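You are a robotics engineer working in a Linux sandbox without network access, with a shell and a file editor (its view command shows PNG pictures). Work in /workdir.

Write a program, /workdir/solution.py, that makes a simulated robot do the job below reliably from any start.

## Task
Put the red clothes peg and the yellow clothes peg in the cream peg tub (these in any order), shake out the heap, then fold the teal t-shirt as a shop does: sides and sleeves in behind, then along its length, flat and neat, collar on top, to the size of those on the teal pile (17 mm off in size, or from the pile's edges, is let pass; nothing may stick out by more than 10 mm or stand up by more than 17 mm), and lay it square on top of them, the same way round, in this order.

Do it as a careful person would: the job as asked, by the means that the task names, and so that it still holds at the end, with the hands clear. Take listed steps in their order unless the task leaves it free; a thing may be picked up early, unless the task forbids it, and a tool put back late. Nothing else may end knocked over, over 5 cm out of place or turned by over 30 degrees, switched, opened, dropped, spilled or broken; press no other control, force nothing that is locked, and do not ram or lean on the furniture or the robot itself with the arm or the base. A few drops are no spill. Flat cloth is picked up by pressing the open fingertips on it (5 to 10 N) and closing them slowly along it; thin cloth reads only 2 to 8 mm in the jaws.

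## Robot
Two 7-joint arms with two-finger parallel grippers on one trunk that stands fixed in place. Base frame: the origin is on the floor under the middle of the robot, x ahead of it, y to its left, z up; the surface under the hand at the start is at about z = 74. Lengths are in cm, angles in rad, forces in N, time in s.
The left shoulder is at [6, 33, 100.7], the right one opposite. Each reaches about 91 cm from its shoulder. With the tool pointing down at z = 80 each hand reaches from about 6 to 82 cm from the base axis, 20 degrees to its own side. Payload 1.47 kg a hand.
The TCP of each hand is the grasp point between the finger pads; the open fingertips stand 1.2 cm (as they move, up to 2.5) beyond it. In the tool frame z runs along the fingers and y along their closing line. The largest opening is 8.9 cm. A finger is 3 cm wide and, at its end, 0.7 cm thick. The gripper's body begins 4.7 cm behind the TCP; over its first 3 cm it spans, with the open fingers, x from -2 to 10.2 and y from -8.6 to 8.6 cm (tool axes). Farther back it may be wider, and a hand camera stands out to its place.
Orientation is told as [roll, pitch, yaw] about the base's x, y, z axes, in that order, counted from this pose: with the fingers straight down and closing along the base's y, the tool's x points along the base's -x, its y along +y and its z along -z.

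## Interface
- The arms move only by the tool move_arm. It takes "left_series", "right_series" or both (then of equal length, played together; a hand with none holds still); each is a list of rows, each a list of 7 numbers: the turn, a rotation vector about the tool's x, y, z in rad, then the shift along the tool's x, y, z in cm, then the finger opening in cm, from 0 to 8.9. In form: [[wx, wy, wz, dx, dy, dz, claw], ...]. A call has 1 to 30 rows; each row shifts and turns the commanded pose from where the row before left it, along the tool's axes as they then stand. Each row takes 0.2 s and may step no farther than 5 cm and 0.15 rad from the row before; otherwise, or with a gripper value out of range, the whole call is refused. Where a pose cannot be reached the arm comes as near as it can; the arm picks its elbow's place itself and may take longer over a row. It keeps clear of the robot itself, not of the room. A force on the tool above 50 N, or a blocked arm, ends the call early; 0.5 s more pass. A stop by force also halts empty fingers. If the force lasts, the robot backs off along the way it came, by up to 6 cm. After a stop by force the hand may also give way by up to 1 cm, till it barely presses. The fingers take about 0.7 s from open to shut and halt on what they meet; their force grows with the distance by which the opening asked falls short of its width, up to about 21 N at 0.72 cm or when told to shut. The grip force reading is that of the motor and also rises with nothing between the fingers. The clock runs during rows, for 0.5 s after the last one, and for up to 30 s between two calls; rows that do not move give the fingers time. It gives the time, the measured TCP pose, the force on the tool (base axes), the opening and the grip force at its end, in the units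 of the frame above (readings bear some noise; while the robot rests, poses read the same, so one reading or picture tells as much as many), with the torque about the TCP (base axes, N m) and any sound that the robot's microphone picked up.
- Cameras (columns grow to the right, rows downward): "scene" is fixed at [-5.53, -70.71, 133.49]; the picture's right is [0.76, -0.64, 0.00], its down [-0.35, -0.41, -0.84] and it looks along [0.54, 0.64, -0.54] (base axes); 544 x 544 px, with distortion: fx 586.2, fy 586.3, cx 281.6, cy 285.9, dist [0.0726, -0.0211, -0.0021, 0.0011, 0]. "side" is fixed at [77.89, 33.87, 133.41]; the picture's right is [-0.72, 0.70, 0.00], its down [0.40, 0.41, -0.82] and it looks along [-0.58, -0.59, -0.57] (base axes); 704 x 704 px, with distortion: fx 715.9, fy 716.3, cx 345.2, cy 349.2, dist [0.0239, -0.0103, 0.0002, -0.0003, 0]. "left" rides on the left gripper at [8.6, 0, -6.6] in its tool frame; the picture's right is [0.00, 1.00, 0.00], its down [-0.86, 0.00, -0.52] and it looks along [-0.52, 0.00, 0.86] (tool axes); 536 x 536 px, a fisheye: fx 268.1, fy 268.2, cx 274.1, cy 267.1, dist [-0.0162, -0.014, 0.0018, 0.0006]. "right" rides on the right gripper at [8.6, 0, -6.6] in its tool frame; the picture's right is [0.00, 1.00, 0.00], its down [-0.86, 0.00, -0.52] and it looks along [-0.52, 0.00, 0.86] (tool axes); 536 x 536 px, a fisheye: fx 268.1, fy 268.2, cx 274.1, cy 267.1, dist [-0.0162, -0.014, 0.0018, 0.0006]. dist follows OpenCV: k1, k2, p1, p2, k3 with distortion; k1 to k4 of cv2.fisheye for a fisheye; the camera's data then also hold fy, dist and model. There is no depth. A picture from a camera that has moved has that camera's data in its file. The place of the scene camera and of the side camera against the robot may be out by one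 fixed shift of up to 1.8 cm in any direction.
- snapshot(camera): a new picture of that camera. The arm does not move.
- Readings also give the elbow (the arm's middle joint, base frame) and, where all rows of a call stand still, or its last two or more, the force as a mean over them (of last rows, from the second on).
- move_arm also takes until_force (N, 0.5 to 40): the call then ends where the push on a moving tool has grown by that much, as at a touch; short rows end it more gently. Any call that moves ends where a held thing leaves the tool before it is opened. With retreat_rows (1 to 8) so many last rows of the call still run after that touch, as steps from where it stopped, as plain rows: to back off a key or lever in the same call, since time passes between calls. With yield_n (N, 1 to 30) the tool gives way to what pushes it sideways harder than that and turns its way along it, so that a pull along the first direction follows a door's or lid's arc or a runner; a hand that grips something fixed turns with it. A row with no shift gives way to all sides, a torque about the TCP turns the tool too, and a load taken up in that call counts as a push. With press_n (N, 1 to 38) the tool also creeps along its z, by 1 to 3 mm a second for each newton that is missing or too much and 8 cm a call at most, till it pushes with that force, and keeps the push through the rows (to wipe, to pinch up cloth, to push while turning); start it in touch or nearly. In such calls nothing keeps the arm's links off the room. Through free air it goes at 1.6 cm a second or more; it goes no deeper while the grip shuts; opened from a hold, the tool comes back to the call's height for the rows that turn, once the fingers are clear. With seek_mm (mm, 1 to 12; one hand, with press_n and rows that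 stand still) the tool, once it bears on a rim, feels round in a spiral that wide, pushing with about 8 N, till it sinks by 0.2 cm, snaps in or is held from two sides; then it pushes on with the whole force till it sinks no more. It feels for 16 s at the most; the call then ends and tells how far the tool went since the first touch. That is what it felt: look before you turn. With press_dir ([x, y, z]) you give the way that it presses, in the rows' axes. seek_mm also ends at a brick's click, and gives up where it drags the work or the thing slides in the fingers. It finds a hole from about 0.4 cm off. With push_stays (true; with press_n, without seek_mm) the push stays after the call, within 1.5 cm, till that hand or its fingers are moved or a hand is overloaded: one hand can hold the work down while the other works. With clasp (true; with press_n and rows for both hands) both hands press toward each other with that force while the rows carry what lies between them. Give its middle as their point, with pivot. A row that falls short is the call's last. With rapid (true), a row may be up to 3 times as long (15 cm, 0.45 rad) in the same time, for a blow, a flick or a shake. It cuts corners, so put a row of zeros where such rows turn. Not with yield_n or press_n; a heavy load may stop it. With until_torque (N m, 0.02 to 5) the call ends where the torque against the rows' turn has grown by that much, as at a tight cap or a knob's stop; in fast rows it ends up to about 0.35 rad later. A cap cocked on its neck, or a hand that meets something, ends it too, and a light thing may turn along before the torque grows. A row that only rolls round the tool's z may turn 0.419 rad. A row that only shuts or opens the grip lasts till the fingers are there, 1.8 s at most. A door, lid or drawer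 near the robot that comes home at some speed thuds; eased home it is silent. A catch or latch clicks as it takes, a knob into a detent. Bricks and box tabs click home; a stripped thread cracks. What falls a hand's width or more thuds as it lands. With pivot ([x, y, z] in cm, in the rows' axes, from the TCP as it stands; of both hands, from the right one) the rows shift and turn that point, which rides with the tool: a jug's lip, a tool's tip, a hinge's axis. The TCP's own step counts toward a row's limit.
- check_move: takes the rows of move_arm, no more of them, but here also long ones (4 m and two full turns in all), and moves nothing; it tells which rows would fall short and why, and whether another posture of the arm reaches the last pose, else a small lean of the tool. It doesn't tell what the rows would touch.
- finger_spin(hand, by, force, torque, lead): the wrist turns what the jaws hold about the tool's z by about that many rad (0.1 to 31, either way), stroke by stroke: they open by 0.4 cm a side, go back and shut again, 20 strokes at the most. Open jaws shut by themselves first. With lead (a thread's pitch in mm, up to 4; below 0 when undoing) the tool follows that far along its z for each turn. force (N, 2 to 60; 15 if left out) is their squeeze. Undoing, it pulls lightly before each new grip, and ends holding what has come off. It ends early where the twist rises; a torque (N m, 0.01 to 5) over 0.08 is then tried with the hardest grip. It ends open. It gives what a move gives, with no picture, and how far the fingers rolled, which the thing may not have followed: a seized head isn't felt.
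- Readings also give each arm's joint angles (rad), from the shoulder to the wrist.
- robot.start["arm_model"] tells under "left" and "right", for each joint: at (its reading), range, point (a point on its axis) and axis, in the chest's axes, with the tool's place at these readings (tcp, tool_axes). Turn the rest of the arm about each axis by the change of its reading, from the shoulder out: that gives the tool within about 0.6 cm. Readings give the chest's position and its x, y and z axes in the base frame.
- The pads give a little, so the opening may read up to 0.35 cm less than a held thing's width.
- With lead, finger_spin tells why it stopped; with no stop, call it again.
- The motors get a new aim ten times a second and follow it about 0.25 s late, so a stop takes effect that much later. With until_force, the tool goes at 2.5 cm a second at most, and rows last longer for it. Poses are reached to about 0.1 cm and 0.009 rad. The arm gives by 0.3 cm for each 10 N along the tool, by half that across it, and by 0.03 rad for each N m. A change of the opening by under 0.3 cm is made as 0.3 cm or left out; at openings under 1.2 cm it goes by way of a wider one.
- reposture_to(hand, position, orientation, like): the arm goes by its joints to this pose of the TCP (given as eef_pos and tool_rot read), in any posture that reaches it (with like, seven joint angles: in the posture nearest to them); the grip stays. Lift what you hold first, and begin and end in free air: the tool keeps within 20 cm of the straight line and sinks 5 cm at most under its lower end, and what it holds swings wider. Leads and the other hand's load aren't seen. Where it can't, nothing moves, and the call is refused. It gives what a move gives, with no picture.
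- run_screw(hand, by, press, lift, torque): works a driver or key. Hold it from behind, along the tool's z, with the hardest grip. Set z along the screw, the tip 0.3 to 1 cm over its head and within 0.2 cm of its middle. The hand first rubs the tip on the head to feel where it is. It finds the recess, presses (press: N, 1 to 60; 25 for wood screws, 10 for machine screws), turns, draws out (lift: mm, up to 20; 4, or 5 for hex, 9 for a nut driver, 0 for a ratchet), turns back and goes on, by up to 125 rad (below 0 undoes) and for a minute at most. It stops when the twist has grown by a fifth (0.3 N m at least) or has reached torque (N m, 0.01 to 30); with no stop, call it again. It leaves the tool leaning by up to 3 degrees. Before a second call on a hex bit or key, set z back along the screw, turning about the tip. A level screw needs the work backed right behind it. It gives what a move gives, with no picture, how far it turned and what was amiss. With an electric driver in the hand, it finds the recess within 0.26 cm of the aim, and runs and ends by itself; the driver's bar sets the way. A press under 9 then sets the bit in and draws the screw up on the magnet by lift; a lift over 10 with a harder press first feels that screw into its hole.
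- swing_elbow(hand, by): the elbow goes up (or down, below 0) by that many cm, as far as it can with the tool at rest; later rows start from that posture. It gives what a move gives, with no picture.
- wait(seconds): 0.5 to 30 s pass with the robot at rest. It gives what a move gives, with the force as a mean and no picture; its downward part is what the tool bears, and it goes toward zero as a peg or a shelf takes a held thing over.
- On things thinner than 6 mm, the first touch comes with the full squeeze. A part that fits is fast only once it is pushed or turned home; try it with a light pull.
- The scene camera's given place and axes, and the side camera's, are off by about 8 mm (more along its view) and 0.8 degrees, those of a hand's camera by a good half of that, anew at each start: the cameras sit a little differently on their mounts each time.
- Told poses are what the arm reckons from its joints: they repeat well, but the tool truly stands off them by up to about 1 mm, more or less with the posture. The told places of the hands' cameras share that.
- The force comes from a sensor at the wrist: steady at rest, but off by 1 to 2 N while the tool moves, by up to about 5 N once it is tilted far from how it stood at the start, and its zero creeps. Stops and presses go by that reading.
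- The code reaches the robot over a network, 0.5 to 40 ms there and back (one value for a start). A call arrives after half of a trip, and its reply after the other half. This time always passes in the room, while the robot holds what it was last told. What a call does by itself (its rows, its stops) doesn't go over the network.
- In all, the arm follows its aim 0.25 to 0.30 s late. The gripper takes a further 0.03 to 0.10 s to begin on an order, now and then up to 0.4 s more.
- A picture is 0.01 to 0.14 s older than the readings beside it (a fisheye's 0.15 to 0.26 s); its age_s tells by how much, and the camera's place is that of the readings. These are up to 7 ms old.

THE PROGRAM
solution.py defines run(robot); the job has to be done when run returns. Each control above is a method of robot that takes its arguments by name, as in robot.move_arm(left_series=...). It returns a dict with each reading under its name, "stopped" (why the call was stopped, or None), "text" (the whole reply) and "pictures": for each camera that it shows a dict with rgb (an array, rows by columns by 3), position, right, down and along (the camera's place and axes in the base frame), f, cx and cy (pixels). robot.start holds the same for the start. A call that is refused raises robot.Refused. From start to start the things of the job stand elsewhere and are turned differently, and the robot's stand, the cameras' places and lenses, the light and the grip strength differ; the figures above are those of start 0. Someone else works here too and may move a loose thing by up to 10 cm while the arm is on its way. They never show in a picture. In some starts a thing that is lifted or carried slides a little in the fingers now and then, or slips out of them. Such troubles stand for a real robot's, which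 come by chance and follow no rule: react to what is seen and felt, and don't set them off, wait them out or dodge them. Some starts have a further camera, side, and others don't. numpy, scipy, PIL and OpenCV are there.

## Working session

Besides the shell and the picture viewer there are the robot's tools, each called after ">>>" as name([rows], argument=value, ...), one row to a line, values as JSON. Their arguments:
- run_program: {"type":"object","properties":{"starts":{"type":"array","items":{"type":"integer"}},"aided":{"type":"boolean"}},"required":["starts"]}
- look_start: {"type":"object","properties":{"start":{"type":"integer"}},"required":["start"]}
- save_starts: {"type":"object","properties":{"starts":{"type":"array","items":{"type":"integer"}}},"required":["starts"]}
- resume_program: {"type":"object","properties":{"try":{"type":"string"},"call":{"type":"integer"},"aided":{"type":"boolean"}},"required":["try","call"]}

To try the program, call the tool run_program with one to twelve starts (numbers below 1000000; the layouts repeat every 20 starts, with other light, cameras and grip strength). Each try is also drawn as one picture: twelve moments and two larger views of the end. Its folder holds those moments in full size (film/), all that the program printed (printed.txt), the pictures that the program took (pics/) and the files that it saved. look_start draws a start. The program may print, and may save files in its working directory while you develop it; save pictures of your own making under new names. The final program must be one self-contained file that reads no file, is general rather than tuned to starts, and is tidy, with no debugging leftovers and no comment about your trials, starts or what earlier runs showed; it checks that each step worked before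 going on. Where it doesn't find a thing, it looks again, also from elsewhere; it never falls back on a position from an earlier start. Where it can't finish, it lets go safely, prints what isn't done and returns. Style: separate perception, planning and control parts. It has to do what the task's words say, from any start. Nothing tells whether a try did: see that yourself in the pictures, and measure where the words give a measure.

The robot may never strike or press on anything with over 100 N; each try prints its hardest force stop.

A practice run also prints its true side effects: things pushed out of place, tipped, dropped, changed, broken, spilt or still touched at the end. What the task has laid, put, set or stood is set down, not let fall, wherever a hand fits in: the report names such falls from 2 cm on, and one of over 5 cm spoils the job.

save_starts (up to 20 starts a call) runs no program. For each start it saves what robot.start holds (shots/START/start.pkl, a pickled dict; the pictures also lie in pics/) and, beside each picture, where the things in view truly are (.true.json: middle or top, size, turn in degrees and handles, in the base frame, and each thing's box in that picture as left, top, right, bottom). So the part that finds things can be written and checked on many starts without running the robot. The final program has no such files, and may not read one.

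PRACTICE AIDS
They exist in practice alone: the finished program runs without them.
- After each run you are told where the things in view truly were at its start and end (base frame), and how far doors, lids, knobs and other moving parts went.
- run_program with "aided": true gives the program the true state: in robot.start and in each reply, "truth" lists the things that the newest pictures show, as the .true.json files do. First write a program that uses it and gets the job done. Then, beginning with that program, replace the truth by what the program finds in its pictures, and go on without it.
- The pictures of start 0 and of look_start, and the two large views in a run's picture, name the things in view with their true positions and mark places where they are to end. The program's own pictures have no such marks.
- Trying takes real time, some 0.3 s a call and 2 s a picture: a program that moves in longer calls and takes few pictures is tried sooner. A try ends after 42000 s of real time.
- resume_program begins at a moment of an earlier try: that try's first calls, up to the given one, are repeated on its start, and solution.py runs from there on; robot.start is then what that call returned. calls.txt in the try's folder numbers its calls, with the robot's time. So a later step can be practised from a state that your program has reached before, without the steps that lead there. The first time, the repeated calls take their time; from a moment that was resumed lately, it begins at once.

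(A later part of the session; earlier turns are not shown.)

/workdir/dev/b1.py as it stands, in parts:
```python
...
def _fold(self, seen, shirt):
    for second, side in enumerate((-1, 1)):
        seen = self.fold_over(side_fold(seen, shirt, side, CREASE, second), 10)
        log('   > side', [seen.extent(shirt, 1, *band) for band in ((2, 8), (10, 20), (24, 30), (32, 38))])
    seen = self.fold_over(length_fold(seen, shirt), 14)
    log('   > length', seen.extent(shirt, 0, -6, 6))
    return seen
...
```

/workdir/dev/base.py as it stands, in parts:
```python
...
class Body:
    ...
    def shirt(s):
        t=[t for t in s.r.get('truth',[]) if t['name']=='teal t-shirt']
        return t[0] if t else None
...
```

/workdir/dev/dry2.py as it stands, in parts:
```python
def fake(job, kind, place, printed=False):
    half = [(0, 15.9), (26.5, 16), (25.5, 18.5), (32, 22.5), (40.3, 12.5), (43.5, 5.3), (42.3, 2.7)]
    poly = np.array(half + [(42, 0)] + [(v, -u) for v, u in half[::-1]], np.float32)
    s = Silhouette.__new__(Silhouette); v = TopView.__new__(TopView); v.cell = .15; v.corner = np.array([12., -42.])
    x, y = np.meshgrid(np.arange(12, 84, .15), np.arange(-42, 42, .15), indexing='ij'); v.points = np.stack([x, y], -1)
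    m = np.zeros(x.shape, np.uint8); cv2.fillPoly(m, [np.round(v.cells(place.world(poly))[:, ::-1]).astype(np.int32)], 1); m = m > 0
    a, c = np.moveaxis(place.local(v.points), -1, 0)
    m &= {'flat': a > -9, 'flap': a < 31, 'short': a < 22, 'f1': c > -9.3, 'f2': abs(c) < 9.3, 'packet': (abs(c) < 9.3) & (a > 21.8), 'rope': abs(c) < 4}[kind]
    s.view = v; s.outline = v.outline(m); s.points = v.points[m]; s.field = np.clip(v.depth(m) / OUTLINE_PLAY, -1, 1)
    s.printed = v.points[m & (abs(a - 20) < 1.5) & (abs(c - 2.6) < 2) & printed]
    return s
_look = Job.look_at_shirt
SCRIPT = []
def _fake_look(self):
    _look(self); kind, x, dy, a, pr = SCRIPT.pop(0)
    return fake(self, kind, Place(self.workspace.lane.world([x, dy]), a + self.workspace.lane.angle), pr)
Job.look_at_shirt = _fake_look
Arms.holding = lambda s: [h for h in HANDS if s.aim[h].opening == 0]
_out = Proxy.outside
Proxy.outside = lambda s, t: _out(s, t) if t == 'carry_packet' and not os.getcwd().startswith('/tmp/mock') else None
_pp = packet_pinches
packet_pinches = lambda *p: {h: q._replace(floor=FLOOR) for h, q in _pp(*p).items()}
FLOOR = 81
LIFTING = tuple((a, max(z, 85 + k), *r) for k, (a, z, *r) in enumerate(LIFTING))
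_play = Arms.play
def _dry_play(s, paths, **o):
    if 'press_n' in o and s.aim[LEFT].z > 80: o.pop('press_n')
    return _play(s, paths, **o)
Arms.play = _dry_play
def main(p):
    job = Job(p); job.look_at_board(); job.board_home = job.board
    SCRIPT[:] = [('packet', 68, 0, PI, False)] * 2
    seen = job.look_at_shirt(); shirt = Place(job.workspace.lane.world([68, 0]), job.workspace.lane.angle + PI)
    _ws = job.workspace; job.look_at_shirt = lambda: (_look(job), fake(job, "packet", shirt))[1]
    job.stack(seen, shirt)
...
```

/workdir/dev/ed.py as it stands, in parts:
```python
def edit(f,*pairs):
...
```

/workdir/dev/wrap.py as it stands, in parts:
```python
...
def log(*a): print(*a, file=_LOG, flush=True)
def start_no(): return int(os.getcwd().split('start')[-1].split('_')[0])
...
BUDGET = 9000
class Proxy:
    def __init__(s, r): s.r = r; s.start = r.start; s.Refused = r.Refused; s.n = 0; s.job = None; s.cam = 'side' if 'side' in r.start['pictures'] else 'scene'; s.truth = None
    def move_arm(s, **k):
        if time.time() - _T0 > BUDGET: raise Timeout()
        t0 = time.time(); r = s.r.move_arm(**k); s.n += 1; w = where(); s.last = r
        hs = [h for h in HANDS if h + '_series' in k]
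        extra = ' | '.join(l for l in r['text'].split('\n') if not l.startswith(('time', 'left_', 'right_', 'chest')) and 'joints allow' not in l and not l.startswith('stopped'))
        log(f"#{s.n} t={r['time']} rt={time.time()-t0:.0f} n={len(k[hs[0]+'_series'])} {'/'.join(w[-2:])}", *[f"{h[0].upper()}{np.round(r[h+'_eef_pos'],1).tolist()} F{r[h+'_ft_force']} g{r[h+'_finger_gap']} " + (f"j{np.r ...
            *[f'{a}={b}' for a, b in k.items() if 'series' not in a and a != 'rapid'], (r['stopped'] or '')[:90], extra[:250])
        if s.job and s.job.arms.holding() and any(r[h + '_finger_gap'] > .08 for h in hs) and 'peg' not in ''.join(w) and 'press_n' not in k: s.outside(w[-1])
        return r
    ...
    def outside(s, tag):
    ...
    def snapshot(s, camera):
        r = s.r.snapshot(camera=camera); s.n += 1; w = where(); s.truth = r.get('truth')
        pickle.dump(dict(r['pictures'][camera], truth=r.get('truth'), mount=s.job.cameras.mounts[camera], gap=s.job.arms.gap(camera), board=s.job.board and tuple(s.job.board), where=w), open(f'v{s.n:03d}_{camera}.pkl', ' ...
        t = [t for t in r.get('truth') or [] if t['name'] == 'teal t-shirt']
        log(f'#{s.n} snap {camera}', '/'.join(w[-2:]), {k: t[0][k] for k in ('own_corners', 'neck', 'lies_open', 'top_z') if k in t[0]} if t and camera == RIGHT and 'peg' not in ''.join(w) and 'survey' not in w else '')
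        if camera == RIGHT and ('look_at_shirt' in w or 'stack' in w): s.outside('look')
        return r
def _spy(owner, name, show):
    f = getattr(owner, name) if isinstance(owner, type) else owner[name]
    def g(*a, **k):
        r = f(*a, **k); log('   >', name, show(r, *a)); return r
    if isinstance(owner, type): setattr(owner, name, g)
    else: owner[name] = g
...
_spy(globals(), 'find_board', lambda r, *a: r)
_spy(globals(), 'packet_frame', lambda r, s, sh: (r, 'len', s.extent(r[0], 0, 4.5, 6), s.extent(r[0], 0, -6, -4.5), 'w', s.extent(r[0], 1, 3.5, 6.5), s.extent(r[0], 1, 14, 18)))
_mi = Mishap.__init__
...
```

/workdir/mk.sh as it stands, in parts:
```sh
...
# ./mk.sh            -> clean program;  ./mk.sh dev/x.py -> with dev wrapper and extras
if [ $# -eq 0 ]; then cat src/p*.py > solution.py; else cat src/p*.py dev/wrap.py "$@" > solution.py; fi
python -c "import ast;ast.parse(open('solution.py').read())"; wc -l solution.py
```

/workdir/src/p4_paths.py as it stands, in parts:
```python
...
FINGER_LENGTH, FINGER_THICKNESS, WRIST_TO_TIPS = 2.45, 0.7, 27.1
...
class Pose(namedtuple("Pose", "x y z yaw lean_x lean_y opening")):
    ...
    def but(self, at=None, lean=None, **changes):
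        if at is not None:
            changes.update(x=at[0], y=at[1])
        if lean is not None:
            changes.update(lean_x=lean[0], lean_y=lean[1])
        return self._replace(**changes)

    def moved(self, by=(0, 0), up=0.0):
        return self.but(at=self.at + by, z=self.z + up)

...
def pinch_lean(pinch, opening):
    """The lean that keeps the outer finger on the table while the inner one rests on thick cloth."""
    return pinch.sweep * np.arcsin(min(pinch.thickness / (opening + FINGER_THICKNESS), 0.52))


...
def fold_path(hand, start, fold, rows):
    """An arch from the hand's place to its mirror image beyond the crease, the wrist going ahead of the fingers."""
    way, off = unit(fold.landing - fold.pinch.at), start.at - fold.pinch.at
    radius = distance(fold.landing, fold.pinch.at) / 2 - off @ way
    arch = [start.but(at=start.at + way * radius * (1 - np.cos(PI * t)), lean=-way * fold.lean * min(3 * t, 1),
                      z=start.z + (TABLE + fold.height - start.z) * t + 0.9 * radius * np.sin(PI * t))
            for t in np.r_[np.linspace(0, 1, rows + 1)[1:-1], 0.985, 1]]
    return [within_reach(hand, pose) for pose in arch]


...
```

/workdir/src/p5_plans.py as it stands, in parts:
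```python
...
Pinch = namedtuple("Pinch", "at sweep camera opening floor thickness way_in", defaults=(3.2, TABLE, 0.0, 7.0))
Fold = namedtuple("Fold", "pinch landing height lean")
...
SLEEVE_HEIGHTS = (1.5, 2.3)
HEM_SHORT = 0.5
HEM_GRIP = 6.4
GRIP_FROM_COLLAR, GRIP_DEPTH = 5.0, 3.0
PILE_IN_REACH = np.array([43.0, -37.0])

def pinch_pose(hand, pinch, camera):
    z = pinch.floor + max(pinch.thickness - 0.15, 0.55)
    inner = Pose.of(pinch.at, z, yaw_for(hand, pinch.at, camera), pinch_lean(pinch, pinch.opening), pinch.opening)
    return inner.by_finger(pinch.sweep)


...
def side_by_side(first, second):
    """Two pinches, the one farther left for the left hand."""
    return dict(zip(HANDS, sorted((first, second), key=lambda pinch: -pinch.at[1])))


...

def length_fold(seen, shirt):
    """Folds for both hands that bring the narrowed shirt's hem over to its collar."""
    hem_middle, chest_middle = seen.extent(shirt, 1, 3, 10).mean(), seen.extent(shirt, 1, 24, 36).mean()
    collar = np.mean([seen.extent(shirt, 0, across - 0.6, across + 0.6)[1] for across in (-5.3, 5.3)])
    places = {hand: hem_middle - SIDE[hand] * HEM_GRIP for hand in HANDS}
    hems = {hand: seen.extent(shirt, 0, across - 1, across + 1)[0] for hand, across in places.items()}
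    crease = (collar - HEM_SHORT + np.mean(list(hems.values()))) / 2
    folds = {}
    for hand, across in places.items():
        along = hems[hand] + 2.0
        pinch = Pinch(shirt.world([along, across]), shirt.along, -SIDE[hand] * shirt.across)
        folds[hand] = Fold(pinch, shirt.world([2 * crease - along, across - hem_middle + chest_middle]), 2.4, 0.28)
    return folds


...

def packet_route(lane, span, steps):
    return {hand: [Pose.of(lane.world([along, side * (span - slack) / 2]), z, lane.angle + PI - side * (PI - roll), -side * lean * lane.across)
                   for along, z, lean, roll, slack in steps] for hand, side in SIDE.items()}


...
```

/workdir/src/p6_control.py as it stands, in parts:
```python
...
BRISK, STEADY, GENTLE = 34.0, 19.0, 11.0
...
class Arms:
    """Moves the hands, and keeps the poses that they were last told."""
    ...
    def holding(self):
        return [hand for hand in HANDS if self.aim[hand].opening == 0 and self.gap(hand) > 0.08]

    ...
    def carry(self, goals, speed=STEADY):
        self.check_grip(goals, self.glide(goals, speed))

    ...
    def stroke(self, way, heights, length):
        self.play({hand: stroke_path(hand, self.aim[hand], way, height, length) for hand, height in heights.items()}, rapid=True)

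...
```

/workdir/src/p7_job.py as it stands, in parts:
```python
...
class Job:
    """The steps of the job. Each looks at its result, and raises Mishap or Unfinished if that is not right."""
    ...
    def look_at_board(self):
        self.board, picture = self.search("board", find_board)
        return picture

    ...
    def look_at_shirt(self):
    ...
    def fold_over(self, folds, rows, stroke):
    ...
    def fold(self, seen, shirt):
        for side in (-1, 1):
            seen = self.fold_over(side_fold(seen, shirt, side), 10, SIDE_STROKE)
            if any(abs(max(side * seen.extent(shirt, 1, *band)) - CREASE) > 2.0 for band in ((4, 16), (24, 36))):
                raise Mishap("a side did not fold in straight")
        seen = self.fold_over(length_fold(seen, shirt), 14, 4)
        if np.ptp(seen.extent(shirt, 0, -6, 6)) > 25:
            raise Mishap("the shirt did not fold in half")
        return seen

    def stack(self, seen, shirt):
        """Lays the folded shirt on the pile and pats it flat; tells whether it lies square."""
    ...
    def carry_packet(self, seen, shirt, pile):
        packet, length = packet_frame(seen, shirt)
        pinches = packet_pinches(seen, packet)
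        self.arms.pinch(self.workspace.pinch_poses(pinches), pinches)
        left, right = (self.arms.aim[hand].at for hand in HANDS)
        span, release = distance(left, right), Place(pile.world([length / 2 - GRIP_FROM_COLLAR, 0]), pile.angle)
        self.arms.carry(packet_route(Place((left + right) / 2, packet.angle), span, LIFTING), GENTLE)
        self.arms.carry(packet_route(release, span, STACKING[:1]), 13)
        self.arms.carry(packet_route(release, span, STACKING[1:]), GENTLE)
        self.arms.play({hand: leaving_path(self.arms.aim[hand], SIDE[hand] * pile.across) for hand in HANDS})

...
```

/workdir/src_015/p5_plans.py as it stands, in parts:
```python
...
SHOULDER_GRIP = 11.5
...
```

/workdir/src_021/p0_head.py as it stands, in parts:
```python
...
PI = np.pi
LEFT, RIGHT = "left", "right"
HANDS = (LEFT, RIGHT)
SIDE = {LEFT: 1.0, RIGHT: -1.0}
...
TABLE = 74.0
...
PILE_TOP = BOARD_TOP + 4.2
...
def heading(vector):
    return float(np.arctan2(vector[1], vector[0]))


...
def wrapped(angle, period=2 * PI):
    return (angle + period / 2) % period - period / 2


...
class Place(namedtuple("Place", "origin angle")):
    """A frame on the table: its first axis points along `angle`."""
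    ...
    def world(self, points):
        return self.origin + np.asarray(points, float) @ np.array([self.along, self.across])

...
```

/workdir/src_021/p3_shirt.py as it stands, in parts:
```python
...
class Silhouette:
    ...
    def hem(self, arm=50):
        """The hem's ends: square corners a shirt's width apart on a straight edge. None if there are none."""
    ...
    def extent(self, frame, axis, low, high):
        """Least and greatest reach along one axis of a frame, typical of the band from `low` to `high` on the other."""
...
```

```bash
cd /workdir && python - <<'E'
exec(open('dev/ed.py').read())
edit('src/p4_paths.py',
("np.arcsin(min(pinch.thickness / (opening + FINGER_THICKNESS), 0.52))","np.arcsin(pinch.thickness / (max(opening, 1.4) + FINGER_THICKNESS))"),
("    arch = [start.but(at=start.at + way * radius * (1 - np.cos(PI * t)), lean=-way * fold.lean * min(3 * t, 1),\n",
 "    arch = [start.but(at=start.at + way * radius * (1 - np.cos(PI * t)),\n                      lean=start.lean - (start.lean + way * fold.lean) * min(3 * t, 1),\n"))
edit('src/p5_plans.py',
("HEM_SHORT = 0.5\nHEM_GRIP = 6.4\nGRIP_FROM_COLLAR, GRIP_DEPTH = 5.0, 3.0\n","HEM_SHORT = 1.8\nSHOULDER_GRIP, SHOULDER_DEPTH = 7.0, 3.3\nGRIP_FROM_COLLAR, GRIP_DEPTH = 5.3, 3.0\n"),
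("def length_fold(","def packet_route(",'''def collar_reach(seen, frame):
    """How far the neck's two points lie along a frame that points to the collar."""
    return np.mean([seen.extent(frame, 0, across - 0.6, across + 0.6)[1] for across in (-5.3, 5.3)])


def length_fold(seen, shirt):
    """Folds for both hands that bring the narrowed shirt's shoulders, flaps and all, over to its hem."""
    hem_middle, chest_middle = seen.extent(shirt, 1, 3, 10).mean(), seen.extent(shirt, 1, 30, 39).mean()
    crease = (collar_reach(seen, shirt) - HEM_SHORT + seen.extent(shirt, 0, hem_middle - 7, hem_middle + 7)[0]) / 2
    folds = {}
    for hand, side in SIDE.items():
        across = chest_middle - side * SHOULDER_GRIP
        along = seen.extent(shirt, 0, across - 1, across + 1)[1] - SHOULDER_DEPTH
        pinch = Pinch(shirt.world([along, across]), -shirt.along, -side * shirt.across, SHOULDER_DEPTH + 1.5, thickness=0.55)
        folds[hand] = Fold(pinch, shirt.world([2 * crease - along, across - chest_middle + hem_middle]), 2.2, 0.28)
    return folds


def packet_frame(seen, shirt):
    """The folded shirt's frame, from its middle toward its collar, and its length."""
    collar, crease = seen.extent(shirt, 0, -6, 6)
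    near, far = (np.array([along, seen.extent(shirt, 1, along - 2, along + 2).mean()]) for along in (crease - 4, collar + 6))
    frame = Place(shirt.world(near), shirt.angle + heading(far - near))
    ends = [seen.extent(frame, 0, -6, 6)[0], collar_reach(seen, frame)]
    return Place(frame.world([np.mean(ends), 0]), wrapped(frame.angle)), np.ptp(ends)


def packet_pinches(seen, packet, along):
    """Pinches on the sides near the collar: with these and the crease, all folds are held while the packet hangs."""
    edges = seen.extent(packet, 1, along - 1.5, along + 1.5)
    return side_by_side(*[Pinch(packet.world([along, edge - side * GRIP_DEPTH]), -side * packet.across, packet.along,
                                GRIP_DEPTH + 1.8, thickness=1.1, way_in=-2.0) for side, edge in zip((-1, 1), edges)])


# Ways of the hands with the packet, from the pinch and to the release: how far along and how high the fingertips are,
# how far the fingers lean inward, how far they are rolled with the hanging packet, and the slack left between them.
LIFTING = ((-1, TABLE + 6, 0.6, 0.2, 0.1), (-5, TABLE + 12, 0.7, 0.55, 0.5), (-10, TABLE + 17.5, 0.8, 0.8, 0.9), (-11, TABLE + 25, 0.8, 0.85, 1.0))
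STACKING = ((-15.8, PILE_TOP + 20, 0.8, 0.85, 1.0), (-15.8, PILE_TOP + 15.5, 0.8, 0.85, 1.0), (-9, PILE_TOP + 10.5, 0.8, 0.7, 0.9),
            (-2.6, PILE_TOP + 4.6, 0.7, 0.3, 0.5), (0, PILE_TOP + 1.6, 0.6, 0, 0.2))


'''),
("lane.angle + PI - side * (PI - roll)","lane.angle + PI - side * roll"))
edit('src/p7_job.py',
("seen = self.fold_over(length_fold(seen, shirt), 14, 4)","seen = self.fold_over(length_fold(seen, shirt), 14, 5)"),
("        pinches = packet_pinches(seen, packet)\n","        grip = length / 2 - GRIP_FROM_COLLAR\n        pinches = packet_pinches(seen, packet, grip)\n"),
("pile.world([length / 2 - GRIP_FROM_COLLAR, 0])","pile.world([grip, 0])"),
("Place((left + right) / 2, packet.angle), span, LIFTING), GENTLE)","Place((left + right) / 2, wrapped(packet.angle, PI)), span, LIFTING), 13)"))
edit('dev/wrap.py',
("s.extent(r[0], 1, 3.5, 6.5), s.extent(r[0], 1, 14, 18)","s.extent(r[0], 1, -7, -3), s.extent(r[0], 1, 4, 7)"),
("        if s.job and s.job.arms.holding() and any(","        if w[-1] == 'carry_packet' and s.close_ups and (s.job.arms.holding() or 'press_n' in k):\n            s.outside(w[-1])\n            for h in HANDS: cv2.imwrite(f'h{s.n:03d}_{h}.jpg', s.r.snapshot(camera=h)['pictures'][h]['rgb'][..., ::-1]); s.n += 1\n        elif s.job and s.job.arms.holding() and any("),
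("class Proxy:\n","class Proxy:\n    close_ups = True\n"))
E
cat > dev/b5.py <<'E'

_spy(globals(), 'squared_up', lambda r, *a: r)
_spy(globals(), 'overhang', lambda r, *a: r)
_tp = Job.trace_pile
def trace_pile(self, pile, top):
    o = _tp(self, pile, top); n = self.arms.robot.n
    pickle.dump(dict(outline=o, pile=(tuple(pile.place), pile.length, pile.width)), open(f'p{n:03d}.pk', 'wb'))
    return o
Job.trace_pile = trace_pile
_cp = Job.carry_packet
def carry_packet(self, *a):
    _cp(self, *a); self.look_at_board()
Job.carry_packet = carry_packet
STEEP = ((-17, PILE_TOP + 21, 0.95, 1.35, 1.5), (-17, PILE_TOP + 16, 0.95, 1.3, 1.5), (-9.6, PILE_TOP + 11, 0.9, 0.85, 1.2),
         (-2.8, PILE_TOP + 4.6, 0.75, 0.3, 0.6), (0, PILE_TOP + 1.6, 0.6, 0, 0.3))
def hoc_fold(seen, shirt):
    hem_middle, chest_middle = seen.extent(shirt, 1, 3, 10).mean(), seen.extent(shirt, 1, 24, 36).mean()
    places = {hand: hem_middle - SIDE[hand] * 6.4 for hand in HANDS}
    hems = {hand: seen.extent(shirt, 0, across - 1, across + 1)[0] for hand, across in places.items()}
    crease = (collar_reach(seen, shirt) - HEM_SHORT + np.mean(list(hems.values()))) / 2
    folds = {}
    for hand, across in places.items():
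        along = hems[hand] + 2.0
        pinch = Pinch(shirt.world([along, across]), shirt.along, -SIDE[hand] * shirt.across)
        folds[hand] = Fold(pinch, shirt.world([2 * crease - along, across - hem_middle + chest_middle]), 2.4, 0.28)
    return folds
def use_a():
    global length_fold, packet_frame, LIFTING, STACKING
    length_fold = hoc_fold; _pf = packet_frame
    packet_frame = lambda seen, shirt: _pf(seen, Place(shirt.world([30, 0]), shirt.angle + PI))
    LIFTING = ((1, TABLE + 6, 0.6, PI - .15, 0.1), (4, TABLE + 12, 0.8, PI - .6, 0.8), (8, TABLE + 17.5, 0.95, PI - 1.2, 1.6), (8, TABLE + 25, 0.95, 1.5, 1.8))
    STACKING = tuple((*s[:4], s[4] + .3) for s in STEEP); _fold = Job.fold
    def fold(self, seen, shirt):
        seen = _fold(self, seen, shirt); packet, length = packet_frame(seen, shirt)
        pinch = Pinch(packet.world([2.8 - length / 2, 0]), packet.along, -packet.across, 5.0, TABLE + 0.4)
        self.arms.pinch({LEFT: pinch_pose(LEFT, pinch, pinch.camera)}, {LEFT: pinch})
        self.arms.carry({LEFT: self.arms.aim[LEFT].moved(-11 * packet.along, 0.8)}, GENTLE)
        self.arms.stroke(-packet.along, {LEFT: 2.4}, 3.5)
        return self.look_at_shirt()
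    Job.fold = fold
ORDER = dict(zip([112, 111, 117, 104, 110, 109, 113, 100, 101, 108, 105, 102], 'B0 B1 B2 B3 B0 B1 B2 B3 A0 A1 A0 A1'.split()))
def variant(n):
    global GRIP_DEPTH, STACKING, LIFTING, SHOULDER_DEPTH
    kind, k = ORDER[n][0], int(ORDER[n][1]); log('VAR', ORDER[n])
    GRIP_DEPTH = (2.7, 3.4)[k % 2]; SHOULDER_DEPTH = (3.0, 3.8, 3.8, 3.0)[k]
    if k >= 2:
        STACKING = STEEP; LIFTING = ((-1, TABLE + 6, 0.6, 0.25, 0.1), (-5, TABLE + 12, 0.8, 0.7, 0.8), (-10, TABLE + 17.5, 0.95, 1.2, 1.4), (-11, TABLE + 25, 0.95, 1.35, 1.5))
    if kind == 'A': use_a()
pat_poses = lambda pile: []
MOST_OVERHANG = 9
FOLD_TRIES = 1
BUDGET = 9000
E
python - <<'E'
s=open('/workdir/dev/dry2.py').read()
a=s[:s.index('_look = Job')].replace("'packet': (abs(c) < 9.3) & (a > 21.8)","'packet': (abs(c) < 9.3) & (a > 21.8), 'far': (abs(c) < 9.3) & (a < 21.8)")
open('/workdir/dev/dry3.py','w').write(a+'''_look = Job.look_at_shirt
Arms.holding = lambda s: [h for h in HANDS if s.aim[h].opening == 0]
Proxy.close_ups = False
_out = Proxy.outside
Proxy.outside = lambda s, t: _out(s, t) if t == 'carry_packet' and not os.getcwd().startswith('/tmp/mock') else None
_play = Arms.play
def _dry_play(s, paths, **o):
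    if 'press_n' in o and s.aim[LEFT].z > 80: o.pop('press_n')
    return _play(s, paths, **o)
Arms.play = _dry_play
def main(p):
    global LIFTING, packet_pinches
    a = ORDER[start_no()][0] == 'A'; _pp = packet_pinches
    packet_pinches = lambda *p: {h: q._replace(floor=81 if a else 74) for h, q in _pp(*p).items()}
    LIFTING = tuple((x, max(z, 85 + k), *r) for k, (x, z, *r) in enumerate(LIFTING))
    job = Job(p); job.look_at_board(); job.board_home = job.board; job.look_at_shirt()
    lane = job.workspace.lane; shirt = Place(lane.world([68, 0]), lane.angle + PI); log('lane', lane)
    seen = fake(job, 'packet', Place(lane.world([79, 0]), lane.angle + PI)) if a else fake(job, 'far', Place(lane.world([69, 0]), lane.angle + PI))
    job.look_at_shirt = lambda: (_look(job), seen)[1]
    job.stack(seen, shirt)
ORDER.update({118: 'B2', 106: 'B0'})
BUDGET = 1200
''')
E
./mk.sh dev/b5.py dev/dry3.py && python dev/mock.py 112 101 && cut -c1-200 /tmp/mock_start112/log.txt | tail -18 | head -10; cut -c1-200 /tmp/mock_start101/log.txt | tail -18 | head -10
```

```text
1532 solution.py
#21 snap right stack/look_at_shirt 
   > packet_frame ((Place(origin=array([58.13, -2.03]), angle=np.float64(0.0)), np.float64(21.750000000000057)), 'len', array([-10.88,  10.88]), array([-10.88,  10.88]), 'w', array([-9.22,  9.22]), ar
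#22 t=24.3 rt=0 n=7 carry_packet/carry_packet L[63.7, 7.2, 76.9] F[0.0, 0.0, 0.0] g4.5 j[0.8,0.0,0.1,1.7,-0.0,1.4,-2.3] R[63.7, -11.3, 76.9] F[0.0, 0.0, 0.0] g4.5 j[-1.3,-0.5,0.7,2.1,0.3,1.4,2.4]  
#23 t=26.4 rt=0 n=8 carry_packet/carry_packet L[63.6, 6.0, 76.9] F[0.0, 0.0, 0.0] g0.3 j[0.8,0.0,0.1,1.7,-0.0,1.4,-2.3] R[63.6, -10.0, 76.9] F[0.0, 0.0, 0.0] g0.3 j[-1.3,-0.5,0.7,2.1,0.3,1.4,2.4] pres
#24 t=29.5 rt=0 n=13 carry_packet/carry_packet L[52.6, 5.9, 101.0] F[0.0, 0.0, 0.0] g0.3 j[0.8,0.0,0.1,1.7,-0.0,1.4,-2.3] R[52.6, -10.0, 101.0] F[0.0, 0.0, 0.0] g0.3 j[-1.3,-0.5,0.7,2.1,0.3,1.4,2.4]  
#25 t=34.6 rt=0 n=23 carry_packet/carry_packet L[30.5, -46.3, 100.7] F[0.0, 0.0, 0.0] g0.3 j[0.8,0.0,0.1,1.7,-0.0,1.4,-2.3] R[28.5, -62.1, 100.7] F[0.0, 0.0, 0.0] g0.3 j[-1.3,-0.5,0.7,2.1,0.3,1.4,2.4]
#26 t=37.9 rt=0 n=14 carry_packet/carry_packet L[46.2, -48.3, 82.6] F[0.0, 0.0, 0.0] g0.3 j[0.8,0.0,0.1,1.7,-0.0,1.4,-2.3] R[44.2, -64.1, 82.6] F[0.0, 0.0, 0.0] g0.3 j[-1.3,-0.5,0.7,2.1,0.3,1.4,2.4]  
#27 t=39.6 rt=0 n=6 carry_packet/carry_packet L[46.6, -45.2, 94.0] F[0.0, 0.0, 0.0] g5.0 j[0.8,0.0,0.1,1.7,-0.0,1.4,-2.3] R[43.8, -67.2, 94.0] F[0.0, 0.0, 0.0] g5.0 j[-1.3,-0.5,0.7,2.1,0.3,1.4,2.4]  
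#28 t=42.7 rt=0 n=13 carry_packet/look_at_board L[42.0, 18.0, 112.0] F[0.0, 0.0, 0.0] g8.9 j[0.8,0.0,0.1,1.7,-0.0,1.4,-2.3] R[38.8, -48.8, 105.4] F[0.0, 0.0, 0.0] g8.9 j[-1.3,-0.5,0.7,2.1,0.3,1.4,2.4]
#29 snap right carry_packet/look_at_board 
#21 snap right stack/look_at_shirt 
   > packet_frame ((Place(origin=array([46.35, -2.03]), angle=np.float64(-3.141592653589793)), np.float64(21.60000000000005)), 'len', array([-10.8,  10.8]), array([-10.8,  10.8]), 'w', array([-9.22,  
#22 t=26.3 rt=0 n=18 carry_packet/carry_packet L[40.9, 7.2, 83.9] F[0.0, 0.0, 0.0] g4.5 j[0.8,0.0,0.1,1.7,-0.0,1.4,-2.3] R[40.9, -11.3, 83.9] F[0.0, 0.0, 0.0] g4.5 j[-1.3,-0.5,0.7,2.1,0.3,1.4,2.4]  
#23 t=28.4 rt=0 n=8 carry_packet/carry_packet L[40.9, 6.0, 83.9] F[0.0, 0.0, 0.0] g0.3 j[0.8,0.0,0.1,1.7,-0.0,1.4,-2.3] R[40.9, -10.0, 83.9] F[0.0, 0.0, 0.0] g0.3 j[-1.3,-0.5,0.7,2.1,0.3,1.4,2.4]  
#24 t=31.7 rt=0 n=14 carry_packet/carry_packet L[48.9, 5.8, 100.4] F[0.0, 0.0, 0.0] g0.3 j[0.8,0.0,0.1,1.7,-0.0,1.4,-2.3] R[48.9, -9.8, 100.4] F[0.0, 0.0, 0.0] g0.3 j[-1.3,-0.5,0.7,2.1,0.3,1.4,2.4]  
#25 t=36.6 rt=0 n=22 carry_packet/carry_packet L[29.3, -46.3, 101.4] F[0.0, 0.0, 0.0] g0.3 j[0.8,0.0,0.1,1.7,-0.0,1.4,-2.3] R[27.3, -61.8, 101.4] F[0.0, 0.0, 0.0] g0.3 j[-1.3,-0.5,0.7,2.1,0.3,1.4,2.4]
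#26 t=40.3 rt=0 n=16 carry_packet/carry_packet L[46.1, -48.5, 82.6] F[0.0, 0.0, 0.0] g0.3 j[0.8,0.0,0.1,1.7,-0.0,1.4,-2.3] R[44.2, -63.9, 82.6] F[0.0, 0.0, 0.0] g0.3 j[-1.3,-0.5,0.7,2.1,0.3,1.4,2.4]  
#27 t=42.0 rt=0 n=6 carry_packet/carry_packet L[46.5, -45.4, 94.0] F[0.0, 0.0, 0.0] g5.0 j[0.8,0.0,0.1,1.7,-0.0,1.4,-2.3] R[43.8, -66.9, 94.0] F[0.0, 0.0, 0.0] g5.0 j[-1.3,-0.5,0.7,2.1,0.3,1.4,2.4]  
#28 t=45.1 rt=0 n=13 carry_packet/look_at_board L[42.0, 18.0, 112.0] F[0.0, 0.0, 0.0] g8.9 j[0.8,0.0,0.1,1.7,-0.0,1.4,-2.3] R[38.8, -48.8, 105.4] F[0.0, 0.0, 0.0] g8.9 j[-1.3,-0.5,0.7,2.1,0.3,1.4,2.4]
#29 snap right carry_packet/look_at_board 
```

>>> run_program(starts=[112,113,118,101,102])

```text
start 112: the program ran to its end; ended at 55 s after 36 calls; force stops 0; side effects: shirt board was pushed out of place; picture: runs/023_start112/film.png
truly, at the start (base frame, cm): red clothes peg middle [42.2, -37.5, 75.6], turned -86.0 degrees; peg tub top [53.7, -40.6, 75.2], turned -90.0 degrees; yellow clothes peg middle [39.8, -42.5, 75.6], turned -92.0 degrees; teal t-shirt middle [48.1, -7.3, 77.0], its own corners (two of the hem, then the upper outer ends) [[55.2, -6.5, 74.2], [49.7, -7.1, 74.1], [44.5, 2.9, 74.1], [54.1, -14.8, 74.1]], the middle of its top edge [39.5, -4.6, 74.4], 20% lying open; folded teal t-shirt middle [46.1, -58.7, 77.9], turned -89.0 degrees; folded teal t-shirt middle [47.1, -58.3, 75.8], turned -91.0 degrees; plywood shirt board middle [46.7, -52.0, 74.4], turned -90.0 degrees; cream peg tub middle [53.7, -40.6, 76.8], turned -90.0 degrees
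truly, at the end (base frame, cm): red clothes peg middle [40.1, -16.8, 75.6], turned -87.0 degrees; peg tub top [51.5, -20.0, 75.2], turned -91.0 degrees; yellow clothes peg middle [37.6, -21.7, 75.6], turned -92.0 degrees; teal t-shirt middle [48.1, -7.2, 77.0], its own corners (two of the hem, then the upper outer ends) [[55.2, -6.5, 74.2], [49.7, -7.1, 74.1], [44.5, 2.9, 74.1], [54.0, -13.7, 74.1]], the middle of its top edge [39.5, -4.6, 74.4], 19% lying open; folded teal t-shirt middle [43.7, -38.0, 77.9], turned -90.0 degrees; folded teal t-shirt middle [44.7, -37.7, 75.8], turned -92.0 degrees; plywood shirt board middle [44.3, -31.3, 74.4], turned -91.0 degrees; cream peg tub middle [51.5, -20.0, 76.8], turned -91.0 degrees

start 113: the program ran to its end; ended at 56 s after 35 calls; force stops 0; side effects: shirt board was pushed out of place; picture: runs/023_start113/film.png
truly, at the start (base frame, cm): red clothes peg middle [37.2, -38.1, 75.6], turned -92.0 degrees; peg tub top [48.3, -42.3, 75.2], turned -96.0 degrees; yellow clothes peg middle [37.6, -42.8, 75.6], turned 75.0 degrees; teal t-shirt middle [43.1, -7.2, 77.0], its own corners (two of the hem, then the upper outer ends) [[50.2, -6.5, 74.2], [44.7, -7.1, 74.1], [39.5, 2.9, 74.1], [49.1, -14.8, 74.1]], the middle of its top edge [34.5, -4.6, 74.4], 20% lying open; folded teal t-shirt middle [38.9, -59.6, 77.9], turned -95.0 degrees; cream peg tub middle [48.3, -42.3, 76.8], turned -96.0 degrees; plywood shirt board middle [40.1, -53.0, 74.4], turned -96.0 degrees; folded teal t-shirt middle [39.9, -59.8, 75.8], turned -97.0 degrees; pink washing tub middle [63.4, 26.5, 77.5], turned -8.0 degrees
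truly, at the end (base frame, cm): red clothes peg middle [40.9, -19.7, 75.6], turned -93.0 degrees; peg tub top [52.0, -24.0, 75.2], turned -97.0 degrees; yellow clothes peg middle [41.3, -24.3, 75.6], turned 74.0 degrees; teal t-shirt middle [43.1, -7.2, 77.0], its own corners (two of the hem, then the upper outer ends) [[50.2, -6.5, 74.2], [44.7, -7.1, 74.1], [39.5, 2.9, 74.1], [49.1, -14.8, 74.1]], the middle of its top edge [34.5, -4.6, 74.4], 20% lying open; folded teal t-shirt middle [42.4, -41.1, 77.9], turned -96.0 degrees; folded teal t-shirt middle [43.4, -41.4, 75.8], turned -98.0 degrees; plywood shirt board middle [43.7, -34.6, 74.4], turned -97.0 degrees; cream peg tub middle [52.0, -24.0, 76.8], turned -97.0 degrees; pink washing tub middle [63.4, 26.5, 77.5], turned -8.0 degrees

start 118: the program ran to its end; ended at 55 s after 36 calls; force stops 0; side effects: shirt board was pushed out of place; picture: runs/023_start118/film.png
truly, at the start (base frame, cm): red clothes peg middle [41.1, -43.3, 75.6], turned -83.0 degrees; peg tub top [52.7, -45.7, 75.2], turned -87.0 degrees; yellow clothes peg middle [41.3, -48.8, 75.6], turned -83.0 degrees; teal t-shirt middle [48.1, -12.2, 77.0], its own corners (two of the hem, then the upper outer ends) [[55.2, -11.5, 74.2], [49.7, -12.1, 74.1], [44.5, -2.1, 74.1], [54.1, -19.8, 74.1]], the middle of its top edge [39.5, -9.6, 74.4], 20% lying open; folded teal t-shirt middle [46.0, -64.2, 77.9], turned -86.0 degrees; plywood shirt board middle [46.2, -57.5, 74.4], turned -87.0 degrees; cream peg tub middle [52.7, -45.7, 76.8], turned -87.0 degrees; folded teal t-shirt middle [47.3, -63.6, 75.8], turned -89.0 degrees
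truly, at the end (base frame, cm): red clothes peg middle [39.1, -27.1, 75.6], turned -84.0 degrees; peg tub top [50.7, -29.7, 75.2], turned -88.0 degrees; yellow clothes peg middle [39.3, -32.6, 75.6], turned -84.0 degrees; teal t-shirt middle [48.1, -12.2, 77.0], its own corners (two of the hem, then the upper outer ends) [[55.2, -11.5, 74.2], [49.7, -12.1, 74.1], [44.5, -2.1, 74.1], [54.1, -19.8, 74.1]], the middle of its top edge [39.5, -9.6, 74.4], 20% lying open; folded teal t-shirt middle [43.9, -48.1, 77.9], turned -87.0 degrees; cream peg tub middle [50.7, -29.7, 76.8], turned -88.0 degrees; plywood shirt board middle [44.2, -41.4, 74.4], turned -88.0 degrees; folded teal t-shirt middle [45.1, -47.5, 75.8], turned -89.0 degrees; pink washing tub middle [67.9, 22.6, 77.5], turned -2.0 degrees

start 101: the program ran to its end; ended at 58 s after 35 calls; force stops 0; side effects: shirt board was pushed out of place; picture: runs/023_start101/film.png
truly, at the start (base frame, cm): red clothes peg middle [38.3, -33.5, 75.6], turned -95.0 degrees; peg tub top [49.2, -38.2, 75.2], turned -99.0 degrees; yellow clothes peg middle [35.2, -39.7, 75.6], turned -104.0 degrees; teal t-shirt middle [44.9, 0.3, 77.0], its own corners (two of the hem, then the upper outer ends) [[37.8, -0.5, 74.2], [43.3, 0.1, 74.1], [48.5, -9.9, 74.1], [38.9, 7.8, 74.1]], the middle of its top edge [53.5, -2.4, 74.4], 20% lying open; folded teal t-shirt middle [39.1, -55.0, 77.9], turned -97.0 degrees; folded teal t-shirt middle [40.1, -55.4, 75.8], turned -100.0 degrees; plywood shirt board middle [40.6, -48.5, 74.4], turned -99.0 degrees; cream peg tub middle [49.2, -38.2, 76.8], turned -99.0 degrees
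truly, at the end (base frame, cm): red clothes peg middle [42.2, -17.7, 75.6], turned -95.0 degrees; peg tub top [53.1, -22.4, 75.2], turned -99.0 degrees; yellow clothes peg middle [39.0, -23.8, 75.6], turned -104.0 degrees; teal t-shirt middle [44.9, 0.3, 77.0], its own corners (two of the hem, then the upper outer ends) [[37.8, -0.5, 74.2], [43.3, 0.1, 74.1], [48.5, -9.9, 74.1], [38.9, 7.8, 74.1]], the middle of its top edge [53.5, -2.4, 74.4], 20% lying open; folded teal t-shirt middle [42.9, -39.2, 77.9], turned -98.0 degrees; cream peg tub middle [53.1, -22.4, 76.8], turned -99.0 degrees; plywood shirt board middle [44.4, -32.6, 74.4], turned -99.0 degrees; folded teal t-shirt middle [43.8, -39.5, 75.8], turned -100.0 degrees; pink washing tub middle [60.5, 33.7, 77.5], turned 17.0 degrees

start 102: the program ran to its end; ended at 57 s after 35 calls; force stops 0; side effects: shirt board was pushed out of place; picture: runs/023_start102/film.png
truly, at the start (base frame, cm): red clothes peg middle [36.0, -35.6, 75.6], turned -85.0 degrees; peg tub top [47.5, -38.5, 75.2], turned -89.0 degrees; yellow clothes peg middle [36.1, -41.1, 75.6], turned -85.0 degrees; teal t-shirt middle [44.9, -4.7, 77.0], its own corners (two of the hem, then the upper outer ends) [[37.8, -5.5, 74.2], [43.3, -4.9, 74.1], [48.5, -14.9, 74.1], [38.9, 2.8, 74.1]], the middle of its top edge [53.5, -7.4, 74.4], 20% lying open; folded teal t-shirt middle [40.2, -56.8, 77.9], turned -88.0 degrees; folded teal t-shirt middle [41.2, -56.3, 75.8], turned -91.0 degrees; plywood shirt board middle [40.6, -50.1, 74.4], turned -89.0 degrees; cream peg tub middle [47.5, -38.5, 76.8], turned -89.0 degrees; pink washing tub middle [67.0, 27.5, 77.5], turned -1.0 degrees
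truly, at the end (base frame, cm): red clothes peg middle [38.9, -20.4, 75.6], turned -86.0 degrees; peg tub top [50.4, -23.3, 75.2], turned -90.0 degrees; yellow clothes peg middle [38.9, -25.9, 75.6], turned -86.0 degrees; teal t-shirt middle [44.9, -4.7, 77.0], its own corners (two of the hem, then the upper outer ends) [[37.8, -5.5, 74.2], [43.3, -4.9, 74.1], [48.5, -14.9, 74.1], [38.9, 2.8, 74.1]], the middle of its top edge [53.5, -7.4, 74.4], 20% lying open; folded teal t-shirt middle [43.0, -41.5, 77.9], turned -88.0 degrees; folded teal t-shirt middle [44.0, -41.0, 75.8], turned -91.0 degrees; plywood shirt board middle [43.5, -34.8, 74.4], turned -90.0 degrees; cream peg tub middle [50.4, -23.3, 76.8], turned -90.0 degrees
```

```bash
cd /workdir; ls; ls runs | tail -20; wc -l src/*
```

```text
dev
mk.sh
mont.py
pics
runs
sheet.py
shots
sidev.py
solution.py
src
src_015
src_017
src_019
src_021
start0
tr.py
tv.py
021_start100
021_start101
021_start102
021_start104
021_start105
021_start108
021_start109
021_start110
021_start111
021_start112
021_start113
021_start117
022_start107
022_start112
022_start113
023_start101
023_start102
023_start112
023_start113
023_start118
   82 src/p0_head.py
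  210 src/p1_camera.py
  129 src/p2_things.py
   97 src/p3_shirt.py
  165 src/p4_paths.py
  237 src/p5_plans.py
  126 src/p6_control.py
  317 src/p7_job.py
 1363 total
```

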